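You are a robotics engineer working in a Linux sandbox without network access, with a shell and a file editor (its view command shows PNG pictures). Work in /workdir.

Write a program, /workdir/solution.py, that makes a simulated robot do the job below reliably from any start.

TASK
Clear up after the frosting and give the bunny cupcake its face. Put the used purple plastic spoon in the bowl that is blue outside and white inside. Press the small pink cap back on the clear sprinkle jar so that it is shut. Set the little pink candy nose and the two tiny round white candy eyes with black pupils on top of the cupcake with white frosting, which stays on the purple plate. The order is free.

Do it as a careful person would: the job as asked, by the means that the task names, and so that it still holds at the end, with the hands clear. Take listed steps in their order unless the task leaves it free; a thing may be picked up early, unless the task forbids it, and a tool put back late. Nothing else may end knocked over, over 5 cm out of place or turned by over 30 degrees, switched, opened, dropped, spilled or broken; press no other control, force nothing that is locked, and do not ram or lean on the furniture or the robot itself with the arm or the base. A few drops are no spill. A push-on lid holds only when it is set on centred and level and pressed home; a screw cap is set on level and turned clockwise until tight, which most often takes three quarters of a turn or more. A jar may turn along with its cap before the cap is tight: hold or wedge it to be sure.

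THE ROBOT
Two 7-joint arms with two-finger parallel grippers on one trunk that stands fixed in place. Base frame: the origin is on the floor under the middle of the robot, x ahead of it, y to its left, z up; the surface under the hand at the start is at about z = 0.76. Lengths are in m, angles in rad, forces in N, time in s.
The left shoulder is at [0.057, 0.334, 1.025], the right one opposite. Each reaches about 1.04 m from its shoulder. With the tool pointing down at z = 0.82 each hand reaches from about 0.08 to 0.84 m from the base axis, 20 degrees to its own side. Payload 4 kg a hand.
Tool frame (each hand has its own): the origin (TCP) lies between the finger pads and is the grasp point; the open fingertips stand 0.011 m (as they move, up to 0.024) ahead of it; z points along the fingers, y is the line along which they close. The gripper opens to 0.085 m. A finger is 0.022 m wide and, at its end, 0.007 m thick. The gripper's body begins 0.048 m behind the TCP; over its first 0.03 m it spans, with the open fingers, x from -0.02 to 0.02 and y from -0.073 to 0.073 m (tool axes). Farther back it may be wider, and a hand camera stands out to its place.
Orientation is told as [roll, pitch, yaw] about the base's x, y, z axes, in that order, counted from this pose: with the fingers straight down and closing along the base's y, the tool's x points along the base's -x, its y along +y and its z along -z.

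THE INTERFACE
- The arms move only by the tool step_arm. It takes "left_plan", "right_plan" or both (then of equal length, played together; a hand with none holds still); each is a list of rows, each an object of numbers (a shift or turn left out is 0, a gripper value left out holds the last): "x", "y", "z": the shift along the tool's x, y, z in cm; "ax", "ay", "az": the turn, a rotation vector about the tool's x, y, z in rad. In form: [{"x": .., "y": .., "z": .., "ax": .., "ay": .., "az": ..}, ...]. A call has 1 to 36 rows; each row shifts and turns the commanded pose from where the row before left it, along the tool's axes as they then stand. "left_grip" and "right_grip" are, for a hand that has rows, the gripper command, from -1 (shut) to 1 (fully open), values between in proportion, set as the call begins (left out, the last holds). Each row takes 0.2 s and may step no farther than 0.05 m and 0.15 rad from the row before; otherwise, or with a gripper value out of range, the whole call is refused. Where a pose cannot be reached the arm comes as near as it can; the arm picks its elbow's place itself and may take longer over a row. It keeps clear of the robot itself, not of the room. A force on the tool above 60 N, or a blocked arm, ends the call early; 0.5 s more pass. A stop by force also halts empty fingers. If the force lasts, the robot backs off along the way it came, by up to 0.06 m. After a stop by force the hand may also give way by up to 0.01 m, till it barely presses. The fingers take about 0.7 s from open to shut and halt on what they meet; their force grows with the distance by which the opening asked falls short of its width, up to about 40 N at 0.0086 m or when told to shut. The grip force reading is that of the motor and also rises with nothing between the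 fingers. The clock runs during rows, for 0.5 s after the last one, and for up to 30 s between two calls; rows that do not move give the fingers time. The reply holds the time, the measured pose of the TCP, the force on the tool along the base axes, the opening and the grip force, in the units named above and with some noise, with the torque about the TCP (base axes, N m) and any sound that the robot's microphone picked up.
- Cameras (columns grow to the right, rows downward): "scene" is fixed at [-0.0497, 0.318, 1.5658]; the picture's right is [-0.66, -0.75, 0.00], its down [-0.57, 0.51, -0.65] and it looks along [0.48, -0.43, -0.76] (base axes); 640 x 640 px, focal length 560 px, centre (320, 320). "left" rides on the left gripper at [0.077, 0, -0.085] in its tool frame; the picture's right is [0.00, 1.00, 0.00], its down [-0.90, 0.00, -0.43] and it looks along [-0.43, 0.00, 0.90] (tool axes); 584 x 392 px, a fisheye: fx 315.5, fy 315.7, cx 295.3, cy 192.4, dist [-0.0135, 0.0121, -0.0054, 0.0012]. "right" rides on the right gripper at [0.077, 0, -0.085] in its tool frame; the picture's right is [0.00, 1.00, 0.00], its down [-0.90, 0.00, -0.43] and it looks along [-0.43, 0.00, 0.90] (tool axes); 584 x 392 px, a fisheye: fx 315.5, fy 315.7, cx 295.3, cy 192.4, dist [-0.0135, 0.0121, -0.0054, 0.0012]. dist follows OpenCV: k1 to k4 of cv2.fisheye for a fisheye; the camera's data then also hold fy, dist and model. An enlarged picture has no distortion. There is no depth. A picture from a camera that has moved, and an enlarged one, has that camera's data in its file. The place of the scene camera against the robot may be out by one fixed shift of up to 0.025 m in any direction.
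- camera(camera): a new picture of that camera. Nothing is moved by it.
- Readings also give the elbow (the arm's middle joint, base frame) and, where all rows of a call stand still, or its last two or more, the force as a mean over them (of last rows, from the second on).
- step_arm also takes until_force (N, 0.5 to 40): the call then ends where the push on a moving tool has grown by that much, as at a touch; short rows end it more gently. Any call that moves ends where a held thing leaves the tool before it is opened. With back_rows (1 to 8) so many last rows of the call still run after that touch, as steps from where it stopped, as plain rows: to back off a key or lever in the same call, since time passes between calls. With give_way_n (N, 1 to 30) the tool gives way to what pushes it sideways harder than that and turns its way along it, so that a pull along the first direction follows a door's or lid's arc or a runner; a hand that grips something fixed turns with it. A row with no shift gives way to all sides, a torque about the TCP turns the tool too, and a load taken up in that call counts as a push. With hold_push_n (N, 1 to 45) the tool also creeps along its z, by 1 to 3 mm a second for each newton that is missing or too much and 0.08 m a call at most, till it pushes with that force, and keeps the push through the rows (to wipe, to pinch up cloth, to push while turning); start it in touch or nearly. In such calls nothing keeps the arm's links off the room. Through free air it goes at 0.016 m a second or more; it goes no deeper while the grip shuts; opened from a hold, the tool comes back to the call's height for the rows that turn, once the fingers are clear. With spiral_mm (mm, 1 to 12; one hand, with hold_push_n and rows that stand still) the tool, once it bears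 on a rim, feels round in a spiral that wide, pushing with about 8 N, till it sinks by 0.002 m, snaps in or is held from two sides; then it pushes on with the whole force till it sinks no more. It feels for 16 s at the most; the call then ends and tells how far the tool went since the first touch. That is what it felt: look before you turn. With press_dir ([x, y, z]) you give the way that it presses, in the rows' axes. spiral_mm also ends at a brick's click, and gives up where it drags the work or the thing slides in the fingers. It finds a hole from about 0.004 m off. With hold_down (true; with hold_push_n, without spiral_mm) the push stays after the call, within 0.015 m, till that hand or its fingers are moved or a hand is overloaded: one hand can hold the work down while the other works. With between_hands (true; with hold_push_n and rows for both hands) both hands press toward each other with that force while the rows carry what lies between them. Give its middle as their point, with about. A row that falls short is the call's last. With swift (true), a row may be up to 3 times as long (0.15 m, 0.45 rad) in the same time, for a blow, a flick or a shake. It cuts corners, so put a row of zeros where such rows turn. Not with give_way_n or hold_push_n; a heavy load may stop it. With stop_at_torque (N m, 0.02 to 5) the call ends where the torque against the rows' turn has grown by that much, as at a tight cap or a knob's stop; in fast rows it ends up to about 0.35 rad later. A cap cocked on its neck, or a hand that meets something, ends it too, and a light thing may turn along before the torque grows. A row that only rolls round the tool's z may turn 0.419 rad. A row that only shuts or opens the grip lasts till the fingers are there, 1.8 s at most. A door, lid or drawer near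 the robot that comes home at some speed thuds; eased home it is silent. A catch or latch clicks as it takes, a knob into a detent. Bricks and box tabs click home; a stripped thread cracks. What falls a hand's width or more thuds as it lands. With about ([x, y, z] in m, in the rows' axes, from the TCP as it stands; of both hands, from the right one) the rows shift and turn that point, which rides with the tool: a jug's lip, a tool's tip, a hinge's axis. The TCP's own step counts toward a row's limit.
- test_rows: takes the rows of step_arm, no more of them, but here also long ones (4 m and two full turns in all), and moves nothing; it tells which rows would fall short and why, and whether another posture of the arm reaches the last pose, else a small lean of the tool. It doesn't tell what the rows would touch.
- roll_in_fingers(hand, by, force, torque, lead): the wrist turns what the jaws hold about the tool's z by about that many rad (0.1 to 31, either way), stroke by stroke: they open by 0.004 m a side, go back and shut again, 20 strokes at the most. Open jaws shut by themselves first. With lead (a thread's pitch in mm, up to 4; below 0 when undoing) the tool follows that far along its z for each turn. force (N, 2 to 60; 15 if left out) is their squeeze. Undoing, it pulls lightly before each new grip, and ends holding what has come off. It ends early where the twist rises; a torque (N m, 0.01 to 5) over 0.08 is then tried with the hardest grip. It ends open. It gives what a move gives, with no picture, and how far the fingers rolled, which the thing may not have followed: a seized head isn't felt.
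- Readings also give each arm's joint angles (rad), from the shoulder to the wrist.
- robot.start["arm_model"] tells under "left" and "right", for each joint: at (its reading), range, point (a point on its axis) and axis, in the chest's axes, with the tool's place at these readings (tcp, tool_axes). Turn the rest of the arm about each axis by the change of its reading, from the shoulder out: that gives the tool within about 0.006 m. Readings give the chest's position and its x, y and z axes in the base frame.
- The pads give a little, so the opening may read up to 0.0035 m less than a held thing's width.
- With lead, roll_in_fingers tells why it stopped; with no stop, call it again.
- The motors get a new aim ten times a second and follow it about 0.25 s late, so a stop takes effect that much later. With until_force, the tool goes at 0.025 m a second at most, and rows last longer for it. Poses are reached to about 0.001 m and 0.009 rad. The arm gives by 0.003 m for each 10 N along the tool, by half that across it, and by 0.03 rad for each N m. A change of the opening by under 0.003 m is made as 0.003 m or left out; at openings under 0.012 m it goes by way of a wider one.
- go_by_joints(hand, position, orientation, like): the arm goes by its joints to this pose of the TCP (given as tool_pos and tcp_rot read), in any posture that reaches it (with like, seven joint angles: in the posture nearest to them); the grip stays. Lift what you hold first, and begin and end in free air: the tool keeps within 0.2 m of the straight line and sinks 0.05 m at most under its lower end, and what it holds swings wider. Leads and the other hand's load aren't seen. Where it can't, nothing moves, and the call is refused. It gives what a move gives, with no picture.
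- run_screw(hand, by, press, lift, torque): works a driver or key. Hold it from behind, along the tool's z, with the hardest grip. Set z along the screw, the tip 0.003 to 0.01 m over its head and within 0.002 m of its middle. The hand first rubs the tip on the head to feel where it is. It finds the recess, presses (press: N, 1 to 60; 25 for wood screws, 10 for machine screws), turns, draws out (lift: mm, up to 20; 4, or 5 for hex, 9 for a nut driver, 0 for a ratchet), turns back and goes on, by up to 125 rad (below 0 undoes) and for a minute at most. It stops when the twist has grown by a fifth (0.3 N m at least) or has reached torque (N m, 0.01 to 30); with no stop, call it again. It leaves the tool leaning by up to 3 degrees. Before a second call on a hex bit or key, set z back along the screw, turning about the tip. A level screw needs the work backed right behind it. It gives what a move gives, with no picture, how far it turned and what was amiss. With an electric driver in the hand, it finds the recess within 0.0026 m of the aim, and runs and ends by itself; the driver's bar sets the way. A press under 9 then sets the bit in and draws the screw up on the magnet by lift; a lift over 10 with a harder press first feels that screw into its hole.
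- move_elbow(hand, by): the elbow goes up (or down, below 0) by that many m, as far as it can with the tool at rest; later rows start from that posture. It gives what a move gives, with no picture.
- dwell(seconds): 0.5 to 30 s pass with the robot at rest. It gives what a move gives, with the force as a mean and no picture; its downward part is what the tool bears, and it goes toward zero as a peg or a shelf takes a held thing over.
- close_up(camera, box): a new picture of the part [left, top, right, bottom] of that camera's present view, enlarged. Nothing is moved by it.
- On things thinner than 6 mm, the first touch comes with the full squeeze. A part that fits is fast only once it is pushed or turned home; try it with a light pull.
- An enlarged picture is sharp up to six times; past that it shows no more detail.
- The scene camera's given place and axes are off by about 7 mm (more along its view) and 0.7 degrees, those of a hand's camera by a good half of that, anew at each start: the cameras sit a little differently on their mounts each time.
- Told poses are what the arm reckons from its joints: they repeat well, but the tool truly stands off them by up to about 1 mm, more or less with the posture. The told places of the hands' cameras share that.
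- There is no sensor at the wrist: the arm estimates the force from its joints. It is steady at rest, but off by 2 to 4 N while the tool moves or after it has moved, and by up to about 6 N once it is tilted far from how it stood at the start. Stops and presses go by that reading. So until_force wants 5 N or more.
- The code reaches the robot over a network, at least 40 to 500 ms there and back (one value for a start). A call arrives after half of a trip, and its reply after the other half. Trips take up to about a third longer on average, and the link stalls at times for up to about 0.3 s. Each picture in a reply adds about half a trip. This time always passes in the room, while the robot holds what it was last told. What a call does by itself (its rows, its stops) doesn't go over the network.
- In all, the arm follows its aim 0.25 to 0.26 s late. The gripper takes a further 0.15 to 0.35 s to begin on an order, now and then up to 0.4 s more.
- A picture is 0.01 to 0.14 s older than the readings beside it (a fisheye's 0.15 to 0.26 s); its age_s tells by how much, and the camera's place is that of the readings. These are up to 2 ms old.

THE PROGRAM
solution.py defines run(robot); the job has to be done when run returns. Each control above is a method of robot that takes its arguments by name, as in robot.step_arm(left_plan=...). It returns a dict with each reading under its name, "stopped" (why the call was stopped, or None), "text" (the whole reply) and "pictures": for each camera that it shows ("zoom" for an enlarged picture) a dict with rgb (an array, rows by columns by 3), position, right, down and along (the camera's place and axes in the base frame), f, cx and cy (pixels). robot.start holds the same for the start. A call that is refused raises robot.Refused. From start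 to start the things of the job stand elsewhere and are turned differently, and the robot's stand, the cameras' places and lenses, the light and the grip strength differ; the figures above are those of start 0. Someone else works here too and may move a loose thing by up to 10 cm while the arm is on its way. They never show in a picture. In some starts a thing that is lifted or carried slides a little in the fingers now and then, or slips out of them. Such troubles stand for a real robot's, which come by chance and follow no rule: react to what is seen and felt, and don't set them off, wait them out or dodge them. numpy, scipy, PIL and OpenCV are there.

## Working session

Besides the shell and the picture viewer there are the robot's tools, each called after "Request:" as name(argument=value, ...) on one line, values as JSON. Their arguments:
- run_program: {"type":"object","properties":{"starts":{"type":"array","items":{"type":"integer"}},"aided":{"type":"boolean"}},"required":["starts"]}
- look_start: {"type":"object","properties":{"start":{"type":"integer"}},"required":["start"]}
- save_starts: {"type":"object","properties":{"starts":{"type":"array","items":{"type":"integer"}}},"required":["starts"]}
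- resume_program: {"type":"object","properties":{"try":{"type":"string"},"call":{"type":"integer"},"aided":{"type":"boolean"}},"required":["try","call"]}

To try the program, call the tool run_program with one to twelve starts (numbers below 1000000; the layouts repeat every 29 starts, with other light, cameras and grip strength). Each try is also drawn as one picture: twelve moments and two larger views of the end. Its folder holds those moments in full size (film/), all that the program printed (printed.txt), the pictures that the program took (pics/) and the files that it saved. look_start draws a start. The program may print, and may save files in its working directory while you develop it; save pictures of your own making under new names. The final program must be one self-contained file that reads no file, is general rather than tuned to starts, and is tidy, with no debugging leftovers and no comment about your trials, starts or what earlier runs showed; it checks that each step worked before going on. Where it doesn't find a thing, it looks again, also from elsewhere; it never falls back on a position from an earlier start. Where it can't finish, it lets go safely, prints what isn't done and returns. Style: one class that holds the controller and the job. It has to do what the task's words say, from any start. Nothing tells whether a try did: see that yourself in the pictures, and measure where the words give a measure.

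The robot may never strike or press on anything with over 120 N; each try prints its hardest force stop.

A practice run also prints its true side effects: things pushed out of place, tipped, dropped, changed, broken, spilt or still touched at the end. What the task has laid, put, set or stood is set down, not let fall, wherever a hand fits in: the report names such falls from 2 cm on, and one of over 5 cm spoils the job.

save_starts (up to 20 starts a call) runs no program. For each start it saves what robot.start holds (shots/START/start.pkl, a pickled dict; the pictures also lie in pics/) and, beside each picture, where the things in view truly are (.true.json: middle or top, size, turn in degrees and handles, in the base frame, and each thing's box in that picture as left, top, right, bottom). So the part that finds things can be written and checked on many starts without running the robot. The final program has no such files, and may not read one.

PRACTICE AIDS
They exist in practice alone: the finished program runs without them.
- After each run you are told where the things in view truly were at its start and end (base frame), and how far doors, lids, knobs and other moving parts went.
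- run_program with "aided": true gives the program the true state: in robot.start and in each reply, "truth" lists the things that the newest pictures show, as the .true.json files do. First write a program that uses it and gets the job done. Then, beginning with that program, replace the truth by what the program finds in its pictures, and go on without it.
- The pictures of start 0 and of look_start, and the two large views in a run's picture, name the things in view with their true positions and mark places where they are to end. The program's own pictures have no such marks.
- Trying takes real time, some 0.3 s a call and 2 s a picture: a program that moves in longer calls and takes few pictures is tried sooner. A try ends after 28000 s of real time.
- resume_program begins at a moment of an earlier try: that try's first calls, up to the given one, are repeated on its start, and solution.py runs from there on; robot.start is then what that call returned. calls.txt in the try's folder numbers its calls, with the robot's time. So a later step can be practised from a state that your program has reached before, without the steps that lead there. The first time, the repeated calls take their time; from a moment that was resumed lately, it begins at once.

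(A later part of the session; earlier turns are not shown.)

```bash
cd /workdir; cat src/20_find.py src/30_room.py
```

```text
    # ---------------------------------------------------------------- finding things

    def prepare(self, view):
        """Adds to a view the layers by which things are told apart."""
        gain = self.gain[view["hand"]]
        rgb = np.minimum(view["rgb"] * gain / 255, gain.min()).astype(np.float32)
        rgb = cv2.GaussianBlur(rgb, (0, 0), 0.6 if "dist" in view else 1.0)
        hue, sat, val = cv2.split(cv2.cvtColor(rgb, cv2.COLOR_RGB2HSV))
        red, green, blue = cv2.split(rgb)

        def tone(low, high, least, most=1.0, dim=0.15):
            return ((hue - low) % 360 < high - low) & (sat >= least) & (sat <= most) & (val > dim)

        def spread(a, b):
            return cv2.blur(a * b, (7, 7)) - cv2.blur(a, (7, 7)) * cv2.blur(b, (7, 7))

        warm, cool = red - green, (red + green) / 2 - blue
        ww, cc, wc = spread(warm, warm), spread(cool, cool), spread(warm, cool)
        colours = np.sqrt(np.maximum((ww + cc) / 2 - np.sqrt((ww - cc) ** 2 / 4 + wc ** 2), 0))
        mean = cv2.blur(rgb, (9, 9))
        drab = (mean.max(-1) < 0.55) & (mean.min(-1) > 0.55 * mean.max(-1))
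        layers = {"pale": rgb.min(-1), "green": green, "light": np.log(green + 0.03), "blush": warm / (red + 0.02),
                  "sprinkles": drab * np.clip(colours / max(np.median(colours), 0.003) - 1.3, 0, 1),
                  "white": tone(25, 130, 0, 0.35, 0.35) | tone(0, 360, 0, 0.16, 0.42),
                  "salmon": tone(-30, 14, 0.12, 0.6, 0.25),
                  "pink": tone(-62, -14, 0.11, 0.55, 0.22) | tone(-95, -35, 0.085, 0.3, 0.62),  # lilac where it shines
                  "violet": tone(-105, -77, 0.35), "plate": tone(-75, -40, 0.35),
                  "mint": tone(135, 185, 0.35, dim=0.3), "blue": tone(195, 245, 0.45, dim=0.1),
                  "yellow": tone(36, 62, 0.55, dim=0.4)}
        rough = spread(val, val) > 0.012 ** 2
        table = tone(0, 360, 0, 0.33, -1) & (val < 0.4) | (val < 0.1)
        table |= tone(-14, 42, 0.2, dim=0) & (val < 0.8) & (rough | (val < 0.3)) & (layers["pale"] < 0.3)
        layers["table"] = cv2.morphologyEx(table.astype(np.uint8), cv2.MORPH_OPEN, np.ones((3, 3), np.uint8))
        view.update({name: layer.astype(np.float32) for name, layer in layers.items()})
        view["clear"] = self.clear_mask(view)
        return view

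    @staticmethod
    def ring(inner, outer, step):
        span = np.arange(-int(outer / step), int(outer / step) + 1) * step
        radius = np.hypot(span[:, None], span[None])
        return ((radius >= inner) & (radius <= outer)).astype(np.uint8)

    def ring_mean(self, image, inner, outer, step):
        kernel = self.ring(inner, outer, step).astype(np.float32)
        return cv2.filter2D(image, -1, kernel / kernel.sum(), borderType=cv2.BORDER_CONSTANT)

    def fuse(self, views, layer, points):
        """Mean of a layer over the views that see each point, near views counting most; and where any does."""
        total, weight = np.zeros((2,) + points.shape[:-1], np.float32)
        for view in views:
            value, seen = self.unroll(view, points, layer)
            share = seen / np.linalg.norm(points - self.eye_of(view)[0], axis=-1) ** 3
            total += value * share
            weight += share
        return total / np.maximum(weight, 1e-6), (weight > 0).astype(np.float32)

    def share(self, views, layer, points, *rings):
        """For each ring about each point of a map, how much of it shows a layer. A ring should be mostly in sight."""
        least = views[0].get("least in sight", 0.7)
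        value, seen = self.fuse(views, layer, points)
        step = points[1, 0, 0] - points[0, 0, 0]
        return [self.ring_mean(value, *ring, step) / np.maximum(self.ring_mean(seen, *ring, step), least)
                for ring in rings]

    def amount(self, view, layer, middle, radius):
        """How much of a level disc shows a layer."""
        points = self.grid(self.around(middle, radius), radius / 30, middle[2])
        return float(self.share([view], layer, points, (0, radius))[0][30, 30])

    def score_cap(self, views, points):
        inside, outside = self.share(views, "pink", points, (0, 0.025), (0.032, 0.04))
        return inside - outside

    def score_bottle(self, views, points):
        """The lid of the syrup bottle, which stands in the way and is too clear to show in the height map."""
        inside, outside = self.share(views, "yellow", points, (0, 0.015), (0.028, 0.036))
        return inside - outside

    def score_bowl(self, views, points):
        inside, outside = self.share(views, "white", points, (0.03, 0.072), (0.08, 0.09))
        spoon, = self.share(views, "violet", points, (0.03, 0.072))
        blue, = self.share(views, "blue", points, (0.06, 0.1))
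        return inside + spoon - 1.2 * outside + np.minimum(5 * blue, 0.1)

    def score_cupcake(self, views, points):
        inside, outside = self.share(views, "white", points, (0, 0.03), (0.042, 0.05))
        plate, = self.share(views, "plate", points, (0.042, 0.065))
        return (inside - outside) * np.minimum(plate / 0.3, 1)

    def score_jar(self, views, points):
        """An upright tube full of many colours, with a lighter label above them."""
        heights = TABLE + np.array([0.02, 0.04, 0.068, 0.078, 0.093])
        total, count = np.zeros((2,) + points.shape[:-1], np.float32)
        for view in views:
            way = self.eye_of(view)[0] - points
            angles = np.arctan2(way[..., 1], way[..., 0]) + np.array([-0.8, 0, 0.8])[:, None, None]
            wall = points * [1, 1, 0] + SIZE["jar"][0] * np.stack([np.cos(angles), np.sin(angles), 0 * angles], -1)
            pixels = self.pixels(view, wall + heights[:, None, None, None, None] * UP)
            light, clear = (self.sample(layer, pixels) for layer in (np.log(view["pale"] + 0.1), view["clear"]))
            band = light[2:4].mean((0, 1)) - (light[:2].mean((0, 1)) + light[4].mean(0)) / 2
            total += np.clip(band / 0.3, 0, 1) * (clear > 250).all((0, 1))
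            count += (clear > 250).all((0, 1))
        filling, = self.share(views, "sprinkles", points - 0.074 * UP, (0, 0.02))
        return filling * (0.3 + 0.7 * total / np.maximum(count, min(len(views), 2)))

    def score_candy(self, views, points, kind):
        """A light spot of a candy's size, white for an eye and reddish for the nose."""
        step = points[1, 0, 0] - points[0, 0, 0]
        radius = SIZE[kind][0]
        rim = self.ring(radius + 0.004, radius + 0.0055, step)
        lifts, blush = [], 0
        for view in views:
            pale, seen = self.unroll(view, points, "pale")
            ground = (cv2.dilate(pale, rim) + 2 * self.ring_mean(pale, radius + 0.003, radius + 0.0055, step)) / 3
            lift = (self.ring_mean(pale, 0, radius - 0.0005, step) - ground) / 0.35
            lifts.append(np.clip(lift, 0, 1.2) * cv2.erode(seen.astype(np.uint8), rim))
            blush += lifts[-1] * self.ring_mean(self.unroll(view, points, "blush")[0], 0, 0.003, step)
        blush /= np.sum(lifts, 0) + 1e-6
        suits = (0.16 - blush) / 0.08 if kind == "eye" else (blush - 0.05) / 0.08
        return np.sort(lifts, 0)[-3:].mean(0) * np.clip(suits, 0, 1)

    def spoons(self, views, points):
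        """Long violet shapes, each as its middle and the way from its handle to its head."""
        step = points[1, 0, 0] - points[0, 0, 0]
        mask = (self.fuse(views, "violet", points)[0] > 0.4).astype(np.uint8)
        labels, count = ndimage.label(cv2.morphologyEx(mask, cv2.MORPH_CLOSE, self.ring(0, 0.008, step)))
        found = []
        for label in 1 + np.argsort(-ndimage.sum(mask, labels, range(1, count + 1)))[:3]:
            body = points[labels == label]
            if len(body) * step ** 2 < 0.0008:
                continue
            way = np.linalg.svd(body - body.mean(0), full_matrices=False)[2][0]
            along = (body - body.mean(0)) @ way
            across = (body - body.mean(0)) @ np.cross(UP, way)
            low, high = along.min(), along.max()
            if 0.115 < high - low < 0.175:
                wide = [np.ptp(across[np.abs(along - end) < 0.04]) for end in (low, high)]
                found.append((body.mean(0) + way * (low + high) / 2, way * np.sign(wide[1] - wide[0] + 1e-9)))
        return found

    def spot(self, kind, views, bounds=AREA):
        """Likely places of a thing in these views, the likeliest first."""
        step, z, least = {"cap": (0.002, 0.006, 0.3), "bowl": (0.003, 0.068, 0.7), "jar": (0.004, 0.104, 0.22),
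                          "cupcake": (0.002, 0.042, 0.5), "spoon": (0.002, 0.005, 0), "bottle": (0.003, 0.162, 0.45),
                          "nose": (0.0012, 0.003, 0.5), "eye": (0.0012, 0.002, 0.6)}[kind]
        points = self.grid(bounds, step, TABLE + z)
        if kind == "spoon":
            return [middle for middle, _ in self.spoons(views, points)]
        if kind in FACE:
            score = self.score_candy(views, points, kind)
        else:
            score = getattr(self, "score_" + kind)(views, points)
        found = []
        while len(found) < 4 and score.max() > least:
            near = np.linalg.norm(points - points.reshape(-1, 3)[np.argmax(score)], axis=-1) < 2 * SIZE[kind][0]
            weight = np.maximum(score - 0.85 * score.max(), 0) * near
            found.append((points * weight[..., None]).sum((0, 1)) / weight.sum())
            score[near] = 0
        return found

    # ---------------------------------------------------------------- room for the hand

    def carve(self, view):
        """Counts for each cell over the table how many views show it and look through it, and sums their colours."""
        points = self.grid(AREA, 0.005, TABLE) + LEVELS[:-1, None, None, None] * UP
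        pixels = self.pixels(view, points)
        seen = self.sample(view["clear"], pixels) > 250
        through = self.sample(view["table"], pixels) > 0.5
        through |= (self.sample(view["plate"] + view["mint"], pixels) > 0.5) & (points[..., 2] > TABLE + 0.019)
        blush, pale = (self.sample(view[layer], pixels) for layer in ("blush", "pale"))
        self.votes += seen * np.array([seen, through, blush, pale, blush ** 2 + pale ** 2])

    def relief(self, margins, without=None):
        """Height maps of what stands on the table, widened by each margin; without is a (place, radius) to leave out."""
        seen, through, blush, pale, squares = self.votes
        solid = (seen >= 2) & (through <= seen // 5)
        agreed = squares * seen - blush ** 2 - pale ** 2 < (0.08 * seen) ** 2
        solid = ndimage.binary_opening(solid & (agreed | (LEVELS[:-1, None, None] < 0.05)), np.ones((1, 3, 3)))
        tops = (solid * LEVELS[1:, None, None]).astype(np.float32)
        coarse = np.maximum(tops[LEVELS[1:] < 0.05].max(0), ndimage.grey_opening(tops.max(0), 6))  # glints seem tall and thin
        points = self.grid(AREA, 0.002, TABLE)
        height = cv2.resize(coarse, points.shape[1::-1], interpolation=cv2.INTER_NEAREST)

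        def disc(place, radius):
            return np.hypot(points[..., 0] - place[0], points[..., 1] - place[1]) <= radius

        things = [(place, *SIZE[kind]) for kind in ("bowl", "jar", "cupcake") for place in self.known[kind][:1]]
        for place, radius, top in things:
            height[disc(place, radius + 0.012)] = np.minimum(height[disc(place, radius + 0.012)], top)
        things += [(place, *SIZE[kind]) for kind in ("nose", "eye", "cap", "bottle") for place in self.known[kind][:2]]
        things += [(place, SIZE[kind][0], SIZE["cupcake"][1] + 0.012) for kind in FACE for place in self.face[kind]]
        if without:
            height[disc(*without)] = 0
        for place, radius, top in things:
            if not without or self.apart(place, without[0]) > 0.005:
                height[disc(place, radius)] = np.maximum(height[disc(place, radius)], top)
        return [TABLE + cv2.dilate(height, self.ring(0, margin + 1e-6, 0.002)) for margin in margins]

    def body(self, width, sight=False):
        """Points on the underside of the hand and of its load, in the tool frame; with sight, the camera's line too."""
        parts = [self.load["shape"]] if self.load else []
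        for index, (low, high) in enumerate(self.hand_boxes(width)):
            step = 0.003 if index < 4 else 0.007
            x, y = (np.linspace(low[k], high[k], int((high[k] - low[k]) / step) + 2) for k in (0, 1))
            parts.append(np.stack(np.meshgrid(x, y, high[2]), -1).reshape(-1, 3))
        if sight:
            parts.append(np.linspace([0.012, 0, 0.004], CAMERA, 20))
        return np.concatenate(parts)

    def lowest(self, pose, body, relief):
        """How low the TCP can come at a pose before the hand meets something."""
        points = body @ self.turn(*pose[3:]).T
        cells = np.round((points[:, :2] + pose[:2] - AREA[::2]) / 0.002).astype(int)
        cells = np.clip(cells, 0, np.array(relief.shape) - 1)
        return float((relief[cells[:, 0], cells[:, 1]] - points[:, 2]).max())

    def best_pose(self, hand, poses, width, without):
        """Of these poses, the one in reach that leaves the hand most room, leans least and is turned least."""
        reliefs = self.relief((0.002, 0.004, 0.008, 0.014, 0.022), without)
        body = self.body(width, sight=True)
        now = self.where(hand)[3]

        def cost(pose):
            least, most = self.yaws(hand, pose)
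            if not least <= pose[3] <= most:
                return np.inf
            above, outward = pose + 0.012 * RAISED, (pose[:3] - self.shoulder(hand)) * [1, 1, 0]
            inward = max(-self.turn(*pose[3:])[:, 2] @ outward / np.linalg.norm(outward), 0)
            clash = [np.clip(self.lowest(pose, body, relief) - pose[2] - 0.001, 0, 0.02) for relief in reliefs]
            return (np.dot(np.sqrt(clash), [60, 30, 10, 3, 1]) + 3000 * self.apart(above, self.in_reach(hand, above))
                    + 5 * abs(pose[4]) + 10 * inward ** 2 + 0.04 * abs(pose[3] - now) + 0.02 * abs(pose[3] - (least + most) / 2))

        return min(poses, key=cost)

    def stances(self, hand, place, leans=(0, 0.07, 0.13, 0.2, 0.28, -0.13, -0.28)):
        return [(yaw, lean) for yaw in np.linspace(*self.yaws(hand, place) + [0.05, -0.05], 45) for lean in leans]

    def tips(self, hand, kind, lean):
        """The point between the open fingers that is to meet a thing, in the tool frame, level with their lowest corner.

        Leaning fingers take a candy near that corner, where they reach down to it."""
        aside = np.clip(0.011 - 0.0007 / max(abs(lean), 0.01), 0, {"eye": 0.008, "nose": 0.006}.get(kind, 0))
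        ahead = self.reach(GRIPS[kind][0]) + (0.011 - aside) * np.tan(abs(lean))
        return np.array([-aside * np.sign(lean), self.middle[hand], ahead])
```

```bash
cd /workdir; cat src/40_look.py
```

```text
    # ---------------------------------------------------------------- looking

    def picture(self, hand, reply):
        """The picture of a reply. Its place is reckoned from the TCP's, so that both share their small errors."""
        view, = reply["pictures"].values()
        position = self.pose(hand)[0] + self.axes(view) @ self.lens[hand]["from_tcp"]
        return self.prepare(dict(view, position=position, hand=hand, tool=self.pose(hand), width=self.width(hand)))

    def look(self, hand):
        return self.picture(hand, self.robot.camera(camera=hand))

    def zoom(self, hand, point, half):
        """An enlarged picture of what lies within half of a point."""
        lens, (place, turn) = self.lens[hand], self.pose(hand)
        view = dict(lens, **{axis: turn @ lens["turn"].T @ lens[axis] for axis in ("right", "down", "along")})
        view["position"] = place + self.axes(view) @ lens["from_tcp"]
        size = np.array(lens["rgb"].shape[1::-1])
        span = np.clip(half * lens["f"] / np.linalg.norm(point - view["position"]), 40, size[1] / 2 - 1)
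        middle = np.clip(self.pixels(view, point), span, size - span - 1)
        box = [int(value) for value in (*(middle - span), *(middle + span))]
        return self.picture(hand, self.robot.close_up(camera=hand, box=box))

    def finger_middle(self, hand):
        """How far to the side of the TCP the camera sees the middle between its fingers' grey sides."""
        place, turn = self.pose(hand)
        view = self.zoom(hand, place + turn @ [0.011, 0, 0.005], 0.026)
        z, y = np.meshgrid(np.linspace(-0.008, 0.008, 30), np.arange(-0.024, 0.024, 0.0001), indexing="ij")
        grey = self.unroll(view, np.stack([0 * z + 0.011, y, z], -1) @ turn.T + place, "green")[0]
        grey = np.log(np.median(grey, 0) + 0.02)
        shifts = np.arange(-0.005, 0.005, 0.0001)
        score = 0
        for side in (-1, 1):
            for edge, inward in ((0.0015, 1), (0.0065, -1)):
                for off in (0.0002, 0.0006):
                    light, dark = (np.interp(shifts + side * (view["width"] / 2 + edge + sign * inward * off), y[0], grey)
                                   for sign in (1, -1))
                    score += np.clip(light - dark, 0, 0.4)
        return float(shifts[np.argmax(ndimage.gaussian_filter1d(score, 2))])

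    def survey(self):
        """Looks over the whole table with both hands and notes where things seem to be."""
        self.play({hand: self.rows(hand, [self.in_reach(hand, np.maximum(self.where(hand), [-9, -9, 1, -9, -9]))], 0.04)
                   for hand in HANDS}, 1)
        views = []
        for index in range(len(SURVEY["left"])):
            self.play({hand: self.rows(hand, [np.append(SURVEY[hand][index], 0)], 0.045) for hand in HANDS}, 3, 0.085)
            views += [self.look(hand) for hand in HANDS]
        if not self.middle:
            self.calibrate(views)
            self.play({hand: [] for hand in HANDS}, 6, 0.02)
            self.middle = {hand: self.finger_middle(hand) for hand in HANDS}
        self.votes = np.zeros((5, len(LEVELS) - 1) + self.grid(AREA, 0.005, TABLE).shape[:2], np.float32)
        for view in views:
            self.carve(view)
        self.known = {kind: self.spot(kind, views) for kind in SIZE}

    def fit_edges(self, view, layer, edges, bounds, spread, limit):
        """Fits a shape to where a layer falls off. edges(centre) gives points on it and their outward ways."""
        def loss(centre, spread):
            points, ways = edges(centre)
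            offsets = spread * np.array([[-0.15, -0.4, -1], [0.15, 0.4, 1]])
            level = self.unroll(view, points + offsets[..., None, None] * ways, layer)[0]
            return -np.clip((level[0] - level[1]) / limit, -0.3, 1).mean()

        best = min(self.grid(bounds, 0.001, 0)[..., :2].reshape(-1, 2), key=lambda centre: loss(centre, spread))
        for scale in (1, 0.25):
            simplex = best + 0.001 * scale * np.eye(3, 2, -1)
            best = minimize(loss, best, args=(scale * spread,), method="Nelder-Mead",
                            options={"initial_simplex": simplex, "xatol": 2e-5, "fatol": 1e-4}).x
        return best, -loss(best, spread)

    def measure_jar(self, view, guess, span):
        """The jar's axis, from the two edges of its label."""
        camera = self.eye_of(view)[0]

        def edges(centre):
            angles = np.arctan2(camera[1] - centre[1], camera[0] - centre[0]) + np.linspace(-1.05, 1.05, 25)
            arc = np.column_stack([centre + SIZE["jar"][0] * np.column_stack([np.cos(angles), np.sin(angles)]), 0 * angles])
            return (np.vstack([arc + (TABLE + z) * UP for z in LABEL]), np.repeat([-UP, UP], len(arc), 0))

        centre, fit = self.fit_edges(view, "light", edges, self.around(guess, span), 0.008, 0.4)
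        return np.append(centre, TABLE + SIZE["jar"][1]) if fit > 0.55 else None

    def measure_cap(self, view, guess):
        """The middle of a level cap: from its outline or, if it lies open side up, from the inner edge of its rim."""
        camera = self.eye_of(view)[0]
        angles = np.linspace(0, 2 * PI, 72, endpoint=False)
        ways = np.column_stack([np.cos(angles), np.sin(angles), 0 * angles])

        def outline(centre):
            wall = np.append(centre, guess[2]) + SIZE["cap"][0] * ways
            near = ((camera - wall) * ways).sum(1) > 0
            return wall + np.where(near, -0.005, 0.004)[:, None] * UP, ways

        def rim(centre):
            return np.append(centre, guess[2] + 0.005) + NECK * ways, -ways

        centre, fit = self.fit_edges(view, "pink", outline, self.around(guess, 0.014), 0.003, 1)
        inner, hollow = self.fit_edges(view, "light", rim, self.around(centre, 0.007), 0.0015, 0.4)
        self.overturned = fit > 0.3 and hollow > 0.55
        return np.append(inner if self.overturned else centre, guess[2]) if fit > 0.55 or self.overturned else None

    def candies(self, view, kind, middle, span):
        """Candies of a kind that lie within span of a point at the height of their middles, the nearest first.

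        "eye" is an eye with its pupil up, "blank" one that shows only white."""
        step = 0.0003
        lift = {"eye": 0.0016, "blank": 0.0005, "nose": 0.0005}[kind]
        points = self.grid(self.around(middle, span + 0.012), step, middle[2] + lift)
        (pale, seen), (salmon, _), (white, _) = (self.unroll(view, points, name) for name in ("pale", "salmon", "white"))

        def rank(radius, share):
            angles = np.linspace(0, 2 * PI, 16, endpoint=False)
            moves = np.round(radius / step * np.column_stack([np.cos(angles), np.sin(angles)])).astype(int)
            return np.quantile([np.roll(pale, move, (0, 1)) for move in moves], share, axis=0)

        if kind == "eye":
            pupil, ball = self.ring_mean(pale, 0, 0.0017, step), rank(0.0029, 0.25)
            score = np.minimum((ball - pupil) / (ball + 0.12) / 0.55, 1.5) * (pupil < 0.55 * ball)
        elif kind == "blank":
            ball, ground = rank(0.0035, 0.15), rank(0.0058, 0.75)
            score = (ball - ground) / (ball + 0.12) / 0.5 * (1 - self.ring_mean(salmon, 0, 0.0055, step))
        else:
            inside = self.ring_mean(salmon, 0, 0.005, step)
            paler = (rank(0.002, 0.3) - rank(0.008, 0.7)) / (rank(0.002, 0.3) + 0.12) / 0.4
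            outside = np.minimum(self.ring_mean(salmon, 0.0075, 0.0095, step), 1 - np.clip(paler, 0, 1))
            glare = self.ring_mean(white, 0, 0.005, step) * np.minimum(inside / 0.3, 1)
            score = inside + glare * (1 - 0.5 * self.ring_mean(white, 0.0075, 0.0095, step)) - 2 * outside
            if middle[2] < TABLE + 0.02:  # a sugar ear is pink too, but no paler than its rim
                score *= np.clip(paler / 0.5, 0, 1)
        score = cv2.GaussianBlur(score.astype(np.float32), (0, 0), 1.5) * seen
        score[np.linalg.norm((points - middle)[..., :2], axis=-1) > span] = 0
        found = []
        while score.max() > 0.55:
            near = np.linalg.norm(points - points.reshape(-1, 3)[np.argmax(score)], axis=-1) < 0.0075
            weight = np.maximum(score - 0.8 * score.max(), 0) * near
            found.append((points * weight[..., None]).sum((0, 1)) / weight.sum() - lift * UP)
            score[near] = 0
        return sorted(found, key=lambda place: self.apart(place, middle))

    def covered(self, view, place):
        """Whether what seems to lie at a place lies on the frosting or is held between the fingers."""
        camera = self.eye_of(view)[0]
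        covers = [(np.append(cake[:2], TABLE + SIZE["cupcake"][1]), 0.034) for cake in self.known["cupcake"][:1]]
        covers += [(self.load_place(), 0.005)] if self.load else []
        return any(self.apart(camera + (place - camera) * (cover - camera)[2] / (place - camera)[2], cover) < radius
                   for cover, radius in covers)

    def measure(self, hand, kind, guess, view=None):
        """The place of a thing that should be near guess, from a new close look; None if it isn't there."""
        if kind in FACE:
            middle = np.append(guess[:2], TABLE + SIZE[kind][1] / 2)
            view = self.zoom(hand, middle, 0.024)
            found = self.candies(view, kind, middle, 0.012)
            if kind == "eye" and found:
                self.overturned = False
            elif kind == "eye" and (blanks := self.candies(view, "blank", middle, 0.012)):
                pupils = self.candies(view, kind, blanks[0], 0.005)
                found, self.overturned = pupils or blanks, not pupils
            found = [place for place in found if not self.covered(view, place)]
        elif kind == "jar":
            found = [self.measure_jar(self.zoom(hand, np.append(guess[:2], TABLE + 0.07), 0.06), guess, 0.028)]
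        elif kind == "cap":
            middle = np.append(guess[:2], TABLE + 0.005)
            found = [self.measure_cap(self.zoom(hand, middle, 0.05), middle)]
        elif kind == "spoon":
            found = self.spoons([view or self.look(hand)], self.grid(self.around(guess, 0.18), 0.0015, TABLE + 0.005))
            self.spoon_way = found[0][1] if found else None
            found = [middle for middle, _ in found]
        else:
            view = {**(view or self.look(hand)), "least in sight": 0.2}
            found = self.spot(kind, [view], self.around(guess, SIZE[kind][0] + 0.06))
            found = [place for place in found if self.apart(place, guess) < 0.03]
        return found[0] if found else None

    def peer(self, hand, kind, guess, swing=0.0):
        """Brings the hand's camera over a place and takes a picture."""
        self.park(OTHER[hand])
        ahead, height = {"jar": (-0.015, 0.195), "bowl": (0.03, 0.19), "cupcake": (0.045, 0.11)}.get(kind, (0.04, 0.16))
        least, most = self.yaws(hand, guess)
        now = self.where(hand)
        yaw = np.clip(now[3], least + 0.3, most - 0.3)
        yaw += swing if yaw < (least + most) / 2 else -swing
        if self.apart(guess, self.shoulder(hand)) > 0.64:
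            yaw = (least + most) / 2 + swing / 3 - (PI / 2 if kind == "jar" else 0)
        point = np.append(guess[:2], TABLE + height)
        goal = self.holding(point - ahead * self.turn(yaw)[:, 0], yaw, now[4] if self.load else 0, np.zeros(3))
        self.travel(hand, goal, None if self.load else 0.02 if kind in FACE else 0.085)
        view = self.look(hand)
        self.carve(view)
        return view

    def find(self, kind, hand=None, partner=None):
        """Looks for a thing where it was seen, round about, from another side, and at last all over the table.

        Returns the hand that is over it, and its place."""
        for swing in (self.swing, 1.8, None, 0, 1.8):
            if swing is None:
                if self.load:
                    break
                self.survey()
                continue
            guesses, tried = list(self.known[kind]), []
            while guesses and len(tried) < 5:
                guess = guesses.pop(0)
                looker = hand or self.hand_for(guess, *self.known[partner][:1] if partner else ())
                if not self.serves(looker, guess) or self.load and self.apart(guess, self.known[kind][0]) > 0.2:
                    continue
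                view = self.peer(looker, kind, guess, swing)
                place = self.measure(looker, kind, guess, view)
                tried.append(guess)
                if place is not None:
                    self.forget(kind, place, *tried)
                    self.known[kind].insert(0, place)
                    return looker, place
                guesses = [other for other in self.spot(kind, [view], self.around(guess, SIZE[kind][0] + 0.15))[:2] + guesses
                           if min(self.apart(other, old) for old in tried) > 0.011]
        raise RuntimeError("the %s was not found" % kind)
```

```bash
cd /workdir; cat src/50_job.py src/90_run.py
```

```text
    # ---------------------------------------------------------------- taking and letting go

    def load_place(self):
        place, turn = self.pose(self.load["hand"])
        return place + turn @ self.load["at"]

    def lose(self):
        """Notes that the load has left the hand, and over which place."""
        if self.load:
            self.known[self.load["kind"]].insert(0, self.load_place())
        self.load = None

    def forget(self, kind, *places):
        self.known[kind] = [other for other in self.known[kind] if all(self.apart(other, place) > 0.011 for place in places)]

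    def on_plate(self, place, margin=0.0):
        return any(self.apart(place, cake) < 0.1 + margin for cake in self.known["cupcake"][:1])

    def bears(self, hand):
        return self.state[hand + "_grasp_force"] > 4

    def grasp(self, hand, kind, pose, asked):
        """Comes down till the fingertips touch beside a thing, and shuts them."""
        opening = GRIPS[kind][0]
        self.move(hand, pose + (SIZE[kind][1] + 0.006) * RAISED, pace=0.015, width=opening)
        self.lower(hand, pose + 0.007 * RAISED)
        self.settle(hand, pose + 0.007 * RAISED)
        if not self.touch(hand, 0.02) or self.where(hand)[2] > pose[2] + (0.0065 if self.on_plate(pose) else 0.003):
            raise RuntimeError("the fingers did not come down beside the %s" % kind)
        if kind not in FACE:
            self.shift(hand, (self.reach(asked + 0.004) - self.reach(opening) + 0.001) * UP, 0.005)
        self.grip(hand, asked)
        if kind == "nose" and not self.bears(hand):  # it may stand on its edge
            self.grip(hand, 0.002)

    def take_up(self, hand, kind, place):
        """Notes where the thing just gripped lies in the tool frame."""
        (radius, height), (tcp, turn) = SIZE[kind], self.pose(hand)
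        angles = np.linspace(0, 2 * PI, 24)
        outline = radius * np.column_stack([np.cos(angles), np.sin(angles), 0 * angles])
        if kind == "spoon":
            outline = np.outer(np.linspace(-radius, radius, 24), self.spoon_way)
        self.load = {"hand": hand, "kind": kind, "home": self.where(hand), "at": (place - tcp) @ turn,
                     "shape": (place - tcp + outline - height / 2 * UP) @ turn}
        self.forget(kind, place)

    def pick(self, hand, kind, place, stances):
        """Takes a thing from the table in the best of these stances, and sees that it came along."""
        opening, asked, look = GRIPS[kind]

        def pose_at(place, yaw, lean):
            return self.holding(np.append(place[:2], TABLE), yaw, lean, self.tips(hand, kind, lean))

        stances = [stance for stance in stances if not abs(np.sin(stance[0] - self.shunned)) < 0.4] or stances
        screened = kind in FACE and self.on_plate(place)  # the cupcake would hide it in the last look
        floor = 0.05 if screened else min(SIZE[kind][0], 0.03) + 0.006
        pose = self.best_pose(hand, [pose_at(place, *stance) for stance in stances], opening, (place, floor))
        self.hover(hand, self.in_reach(hand, pose + look * RAISED), 0.06 if kind == "spoon" else opening)
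        seen = place if screened else self.measure(hand, kind, place)
        if seen is None or self.apart(seen, place) > 0.01:
            raise RuntimeError("the %s has been moved" % kind)
        self.shunned = pose[3]
        for tighter in (0, 0.0001, 0.0002, 0.0003):
            place = seen
            self.grasp(hand, kind, pose_at(place, *pose[3:]), asked - tighter)
            self.take_up(hand, kind, place)
            self.rise(hand, look if kind in FACE else 0.014, pace=0.005)
            if kind not in FACE or self.bears(hand) or (seen := self.measure(hand, kind, place)) is None:
                self.check_load()
                self.shunned = np.nan
                return
            self.lose()
        raise RuntimeError("the %s stays on the table" % kind)

    def check_load(self, view=None):
        """Feels that the load is still between the fingers, and sees where a cap sits in them."""
        hand, kind = self.load["hand"], self.load["kind"]
        if kind != "eye" and not self.bears(hand) and self.width(hand) < GRIPS[kind][1] + 0.002:
            self.lose()
            raise RuntimeError("the %s is not between the fingers" % kind)
        if kind == "cap":
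            (place, turn), guess = self.pose(hand), self.load_place()
            seen = self.measure_cap(view or self.zoom(hand, guess, 0.05), guess)
            if seen is None:
                raise RuntimeError("the cap does not sit right in the fingers")
            self.load["at"] = (seen - place) @ turn

    def let_go(self, hand, opening, by):
        self.load = None
        self.grip(hand, opening)
        self.rise(hand, by, pace=0.01)

    def put_back(self, home):
        """Sets the load down where the hand has this pose."""
        hand, kind = self.load["hand"], self.load["kind"]
        if self.apart(self.where(hand), home) > 0.005:
            self.travel(hand, home + 0.02 * RAISED)
        if not self.move(hand, home + 0.006 * RAISED, pace=0.005, until_force=9):
            self.touch(hand, 0.007)
        self.lose()
        self.let_go(hand, GRIPS[kind][0], 0.02)

    def part_hands(self):
        """Turns hands that face each other downward again; an empty one leaves first."""
        holder = self.load and self.load["hand"]
        for hand in sorted(HANDS, key=lambda hand: hand == holder):
            place, turn = self.pose(hand)
            if abs(turn[2, 1]) > 0.1:
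                self.swivel(hand, place if hand == holder else PARK[hand][:3], self.turn(PI))

    def recover(self):
        """Leaves both hands empty, upright and in free air."""
        for last in (False, False, True):
            try:
                self.part_hands()
                if self.load:
                    here = self.where(self.load["hand"])
                    self.put_back(here + (self.load["home"] - here) * (RAISED if last else 1))
                for hand in HANDS:
                    if self.where(hand)[2] < 0.9:
                        self.let_go(hand, self.width(hand) + 0.008, 0.905 - self.where(hand)[2])
                    if abs(self.where(hand)[4]) > 0.3:
                        self.travel(hand, self.where(hand) * UPRIGHT)
                return
            except (RuntimeError, self.robot.Refused) as trouble:
                print("While backing off:", trouble)

    def bring_over(self, hand, kind, plan, above):
        """Holds the load above the pose that plan gives for a thing's place, anew if the thing was moved meanwhile."""
        before = None
        for _ in range(4):
            place = self.known[kind][0]
            pose = plan(place)
            self.hover(hand, pose + above * RAISED)
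            if any(other is not None and self.apart(other, place) < 0.012
                   for other in (before, self.measure(hand, kind, place))):
                self.check_load()
                return pose
            before = place
            self.find(kind, hand)
        raise RuntimeError("the place of the %s could not be measured" % kind)

    # ---------------------------------------------------------------- the job

    def over_jar(self, hand, jar, leans, offset):
        """The best pose that holds a point of the tool a little over the jar's mouth."""
        poses = [self.holding(jar + 0.022 * UP, yaw, lean, offset) for yaw, lean in self.stances(hand, jar, leans)]
        return self.best_pose(hand, poses, GRIPS["cap"][0], (jar, 0.04))

    def sight_jar(self, hand):
        """Measures the jar from close over it, and in the same picture a held cap. Tells whether the jar was there."""
        view = self.zoom(hand, self.known["jar"][0], 0.06)
        jar = self.measure_jar(view, self.known["jar"][0], 0.012)
        if jar is not None:
            self.known["jar"][0] = jar
            if self.load:
                self.check_load(view)
        return jar is not None

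    def hook_cap(self, hand, yaw, lean):
        """Hooks the tilted cap over the jar's neck, draws the neck into it, levels it and lowers it.

        Returns how high its middle then is over the rim."""
        jar = self.known["jar"][0]
        sign = np.copysign(1, self.turn(yaw)[:, 0] @ (jar - self.shoulder(hand)))
        way = sign * self.turn(yaw)[:, 0]
        lip = self.load["at"] - (NECK * way + SIZE["cap"][1] / 2 * UP) @ self.turn(yaw, lean)
        start, behind, hooked, level, down = (self.holding(jar + (past - NECK) * way - depth * UP, yaw, lean + sign * tilt, lip)
                                              for past, depth, tilt in HOOK)
        self.move(hand, start, pace=0.005)
        self.settle(hand, start)
        for pose in (behind, hooked):
            self.move(hand, pose, pace=0.0012, rest=2, until_force=6)
        if not self.play({hand: self.rows(hand, [level, level, down], 0.0012)}, until_force=6):
            raise RuntimeError("the cap did not meet the jar")
        return self.load_place()[2] - jar[2]

    def set_cap(self, hand):
        """Sets the cap on the neck. It is a close fit, so where it stays on the rim it is turned a little and tried again."""
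        for _ in range(3):
            above = self.over_jar(hand, self.known["jar"][0], [self.load["home"][4]], self.load["at"])
            self.hover(hand, above)
            if self.sight_jar(hand):
                break
            self.find("jar", hand)
        else:
            raise RuntimeError("the jar's place could not be measured")
        for _ in range(3):
            height = self.hook_cap(hand, above[3] + next(self.twists), above[4])
            if height < -0.0005:
                self.lose()
                return self.let_go(hand, GRIPS["cap"][0], 0.027)
            self.rise(hand, 0.008, pace=0.004, rest=0)
            self.move(hand, self.holding(self.known["jar"][0] + 0.022 * UP, self.where(hand)[3], above[4], self.load["at"]), pace=0.005)
            if height < 0.003 or not self.sight_jar(hand):  # a cap that came partly down is askew in the fingers
                break
        raise RuntimeError("the cap did not go over the jar's neck")

    def press_cap(self, hand, lean):
        """Presses straight down on the cap with the fingertips, ever harder, till it is heard to snap home."""
        if not self.sight_jar(hand):
            self.find("jar", hand)
        jar = self.known["jar"][0]
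        corner = np.array([-0.011 * np.sign(lean) * (abs(lean) > 0.03), self.middle[hand], self.reach(0.02)])
        if self.where(hand)[2] > jar[2] + 0.06:
            self.hover(hand, self.over_jar(hand, jar, [lean], corner), 0.02)
        self.move(hand, self.holding(jar + 0.014 * UP, self.where(hand)[3], lean, corner), pace=0.01, width=0.02)
        free = np.array(self.state[hand + "_force"])
        if not self.touch(hand, 0.024, force=6):
            raise RuntimeError("the cap is not on the jar")
        spot = self.pose(hand)[0]
        for _ in range(20):
            push, drift = self.state[hand + "_force"] - free, self.pose(hand)[0] - spot
            if self.snapped or push[2] > 46 or np.hypot(*drift[:2]) > 0.004:
                break
            way = np.clip(push / 6700 - 0.7 * drift, -0.001, 0.001)
            self.shift(hand, np.append(way[:2], -min(10, 51 - push[2]) / 3300), 0.0012, rest=1)
        self.rise(hand, 0.03, pace=0.01, width=0.026)

    def free_place(self):
        """The middle of the widest bare part of the table that both hands reach."""
        points = self.grid(AREA, 0.002, TABLE)
        room = ndimage.distance_transform_edt(self.relief([0.002])[0] < TABLE + 0.002)
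        room *= (np.abs(points[..., 0] - 0.47) < 0.11) & (np.abs(points[..., 1]) < 0.22)
        return points.reshape(-1, 3)[np.argmax(room)]

    def turn_cap_over(self, giver):
        """Passes a cap that lay open side up to the other hand, which takes it by its top and sets it down."""
        taker, at, spot = OTHER[giver], np.array([0, 0, 0.0165]), self.free_place()
        ready = {hand: np.array([0.42, 0.06 * SIDE[hand], 1.02, PI, 0]) for hand in HANDS}
        facing = {hand: Rotation.from_euler("xy", SIDE[hand] * np.array([-PI / 2, -PI / 4])).as_matrix() for hand in HANDS}
        self.travel(giver, ready[giver] + [0, 0, 0, 0, self.where(giver)[4]])
        self.swivel(giver, ready[giver][:3], facing[giver] @ self.pose(giver)[1])
        self.swivel(taker, ready[taker][:3], facing[taker] @ self.turn(PI), 0.075)
        place, turn = self.pose(taker)
        self.shift(taker, self.load_place() - turn @ at - place, 0.005, rest=3)
        self.grip(taker, GRIPS["cap"][1], rest=6)
        if not self.bears(taker):
            raise RuntimeError("the other hand did not get hold of the cap")
        self.load.update(hand=taker, at=at, home=self.holding(spot + 0.005 * UP, PI, 0, at))
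        self.grip(giver, 0.075)
        self.part_hands()
        self.put_back(self.load["home"])

    def shut_jar(self):
        hand, jar = self.find("jar", partner="cap")
        lean = self.over_jar(hand, jar, (0, 0.07, 0.13, 0.2, 0.28), np.array([0, 0, 0.017]))[4]
        self.snapped = False
        if self.amount(self.zoom(hand, jar, 0.05), "pink", jar + 0.004 * UP, 0.02) < 0.7:
            cap = self.find("cap", hand)[1]
            if self.overturned:
                self.pick(hand, "cap", cap, self.stances(hand, cap))
                self.turn_cap_over(hand)
                cap = self.find("cap", hand)[1]
            self.pick(hand, "cap", cap, self.stances(hand, cap, [lean]))
            self.set_cap(hand)
        self.press_cap(hand, lean)
        if not self.snapped:
            raise RuntimeError("the cap did not snap home")
        self.finished.add("cap")

    def read_face(self, hand=None):
        """Looks from above which candies lie on the cupcake."""
        hand, cake = self.find("cupcake", hand)
        top = np.append(cake[:2], TABLE + SIZE["cupcake"][1] + 0.001)
        view = self.zoom(hand, top, 0.05)
        self.face = {part: [place for place in self.candies(view, part, top, 0.036)
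                            if self.amount(view, "plate", place, 0.01) < 0.22] for part in FACE}
        self.face["eye"] += [cake + way for way in self.blanks if all(self.apart(cake + way, eye) > 0.008 for eye in self.face["eye"])]
        self.finished -= set(FACE)
        self.finished |= {part for part in FACE if len(self.face[part]) >= len(FACE[part])}

    def search_plate(self, hand, kind):
        """Looks from all sides for a candy that has fallen on the plate, where the cupcake may hide it."""
        cake = self.known["cupcake"][0] * [1, 1, 0] + (TABLE + 0.0055) * UP
        least, most = self.yaws(hand, cake)
        for bearing in np.linspace(least - 0.25, most + 0.25, 5):
            outward, yaw = self.turn(bearing)[:, 0], np.clip(bearing, least + 0.25, most - 0.25)
            self.travel(hand, self.holding(cake + 0.125 * outward + 0.2 * UP, yaw, 0, CAMERA), 0.085)
            view = self.zoom(hand, cake + 0.055 * outward, 0.06)
            for place in self.candies(view, kind, cake + 0.055 * outward, 0.05):
                if not self.covered(view, place) and self.apart(place, cake) > 0.027:
                    self.known[kind].insert(0, place)
                    return self.uncover(hand, place)

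    def uncover(self, hand, place):
        """Eases the cupcake along its plate where it leaves the fingers no room at a fallen candy."""
        cake, gap = self.known["cupcake"][0], self.apart(place, self.known["cupcake"][0])
        if gap < 0.055:
            way = (cake - place) * [1, 1, 0] / gap
            start = cake * [1, 1, 0] - 0.058 * way + (TABLE + 0.022) * UP
            poses = [self.holding(start, np.arctan2(way[1], way[0]) + PI * half, 0, [0, 0, self.reach(0.02)]) for half in range(-2, 4)]
            self.hover(hand, self.best_pose(hand, poses, 0.02, (start, 0.03)), 0.02)
            self.shift(hand, (0.07 - gap) * way, 0.002, until_force=5)
            self.shift(hand, -0.008 * way, 0.004)
            self.rise(hand, 0.045)
            self.known["cupcake"][0] = cake + (0.06 - gap) * way
            self.read_face(hand)

    def free_slot(self, cake, kind):
        """The free place on the frosting that suits a part best, for a face that is turned as its nose lies."""
        points = self.grid(self.around(cake, 0.021), 0.001, TABLE + SIZE["cupcake"][1] + SIZE[kind][1] / 2 + 0.0015)
        points = points[np.linalg.norm((points - cake)[..., :2], axis=-1) < 0.0215]
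        nose = self.face["nose"][0] - cake if self.face["nose"] else (1, 0)
        slots = cake + Rotation.from_rotvec(np.arctan2(nose[1], nose[0]) * UP).apply(FACE[kind])
        cost = np.linalg.norm((points - slots[:, None])[..., :2], axis=-1).min(0)
        for other in sum(self.face.values(), []):
            cost += 3 * np.maximum(0.021 - np.linalg.norm((points - other)[:, :2], axis=1), 0)
        return points[np.argmin(cost)]

    def add_candy(self, kind):
        def plan(cake):
            slot, stances = self.free_slot(cake, kind), self.stances(hand, cake, [self.load["home"][4]])
            return self.best_pose(hand, [self.holding(slot, *stance, self.load["at"]) for stance in stances], 0.016, (cake, 0.04))

        count = len(self.face[kind])
        lost = [place for place in self.known[kind][:1] if place[2] > TABLE + 0.03 and self.on_plate(place, 0.04)]
        if lost or not any(self.face.values()):
            hand = self.hand_for(*self.known["cupcake"][:1] or [SHOULDER])
            self.read_face(hand)
            if len(self.face[kind]) > count:
                return self.forget(kind, *lost)
            if lost:
                self.search_plate(hand, kind)
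        hand, place = self.find(kind, partner="cupcake")
        self.pick(hand, kind, place, self.stances(hand, place))
        self.known[kind].append(place)
        pose = self.bring_over(hand, "cupcake", plan, 0.018)
        self.lower(hand, pose)
        if kind == "eye" and self.overturned:
            self.blanks.append(self.load_place() - self.known["cupcake"][0])
        self.lose()
        self.let_go(hand, self.width(hand) + 0.006, 0.02)
        self.read_face(hand)
        if len(self.face[kind]) <= count:
            raise RuntimeError("the %s is not seen on the cupcake" % kind)
        self.forget(kind, place, self.known[kind][0])

    def stow_spoon(self):
        """Lays the spoon into the bowl head first, leaning as it will come to rest."""
        def plan(bowl):
            low = np.append(bowl[:2], TABLE + 0.046)
            poses = [self.holding(low - 0.027 * head * self.turn(yaw)[:, 0], yaw, lean, self.load["at"])
                     for yaw, lean in self.stances(hand, bowl, [-0.52 * head])]
            return self.best_pose(hand, poses, 0.03, (bowl, SIZE["bowl"][0] + 0.015))

        hand = self.find("bowl", partner="spoon")[0]
        spoon = self.find("spoon", hand)[1]
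        heading = np.arctan2(self.spoon_way[1], self.spoon_way[0])
        self.pick(hand, "spoon", spoon, [(heading + PI * half, 0) for half in range(-2, 4)])
        head = self.spoon_way @ self.pose(hand)[1][:, 0]
        pose = self.bring_over(hand, "bowl", plan, 0.075)
        self.lower(hand, pose + 0.022 * RAISED)
        self.touch(hand, 0.035, pace=0.002)
        self.lose()
        self.let_go(hand, 0.03, 0.09)
        self.move(hand, self.where(hand) * UPRIGHT, rest=0)
        bowl = self.known["bowl"][0]
        if self.amount(self.peer(hand, "bowl", bowl), "violet", np.append(bowl[:2], TABLE + 0.04), 0.06) < 0.04:
            raise RuntimeError("the spoon is not seen in the bowl")
        self.finished.add("spoon")

    def attempt(self, name, step):
        try:
            for hand in HANDS:
                self.unfold(hand)
            if self.votes is None:
                self.survey()
            step()
            self.swing = 0.0
        except (RuntimeError, self.robot.Refused) as trouble:
            print("At the %s: %s" % (name, trouble))
            self.swing = 1.2 - min(self.swing, 1.2)
            self.recover()

    def run(self):
        steps = {"cap": (self.shut_jar, "the jar is not shut"),
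                 "nose": (lambda: self.add_candy("nose"), "the nose is not on the cupcake"),
                 "eye": (lambda: self.add_candy("eye"), "an eye is not on the cupcake"),
                 "spoon": (self.stow_spoon, "the spoon is not in the bowl")}
        tries = {"cap": 6, "nose": 6, "eye": 8, "spoon": 5}
        while todo := [name for name in steps if name not in self.finished and tries[name]]:
            tries[todo[0]] -= 1
            self.attempt(todo[0], steps[todo[0]][0])
        self.attempt("end", lambda: [self.park(hand) for hand in HANDS])
        for name, (_, undone) in steps.items():
            if name not in self.finished:
                print("Not done:", undone)


def run(robot):
    CupcakeJob(robot).run()
```

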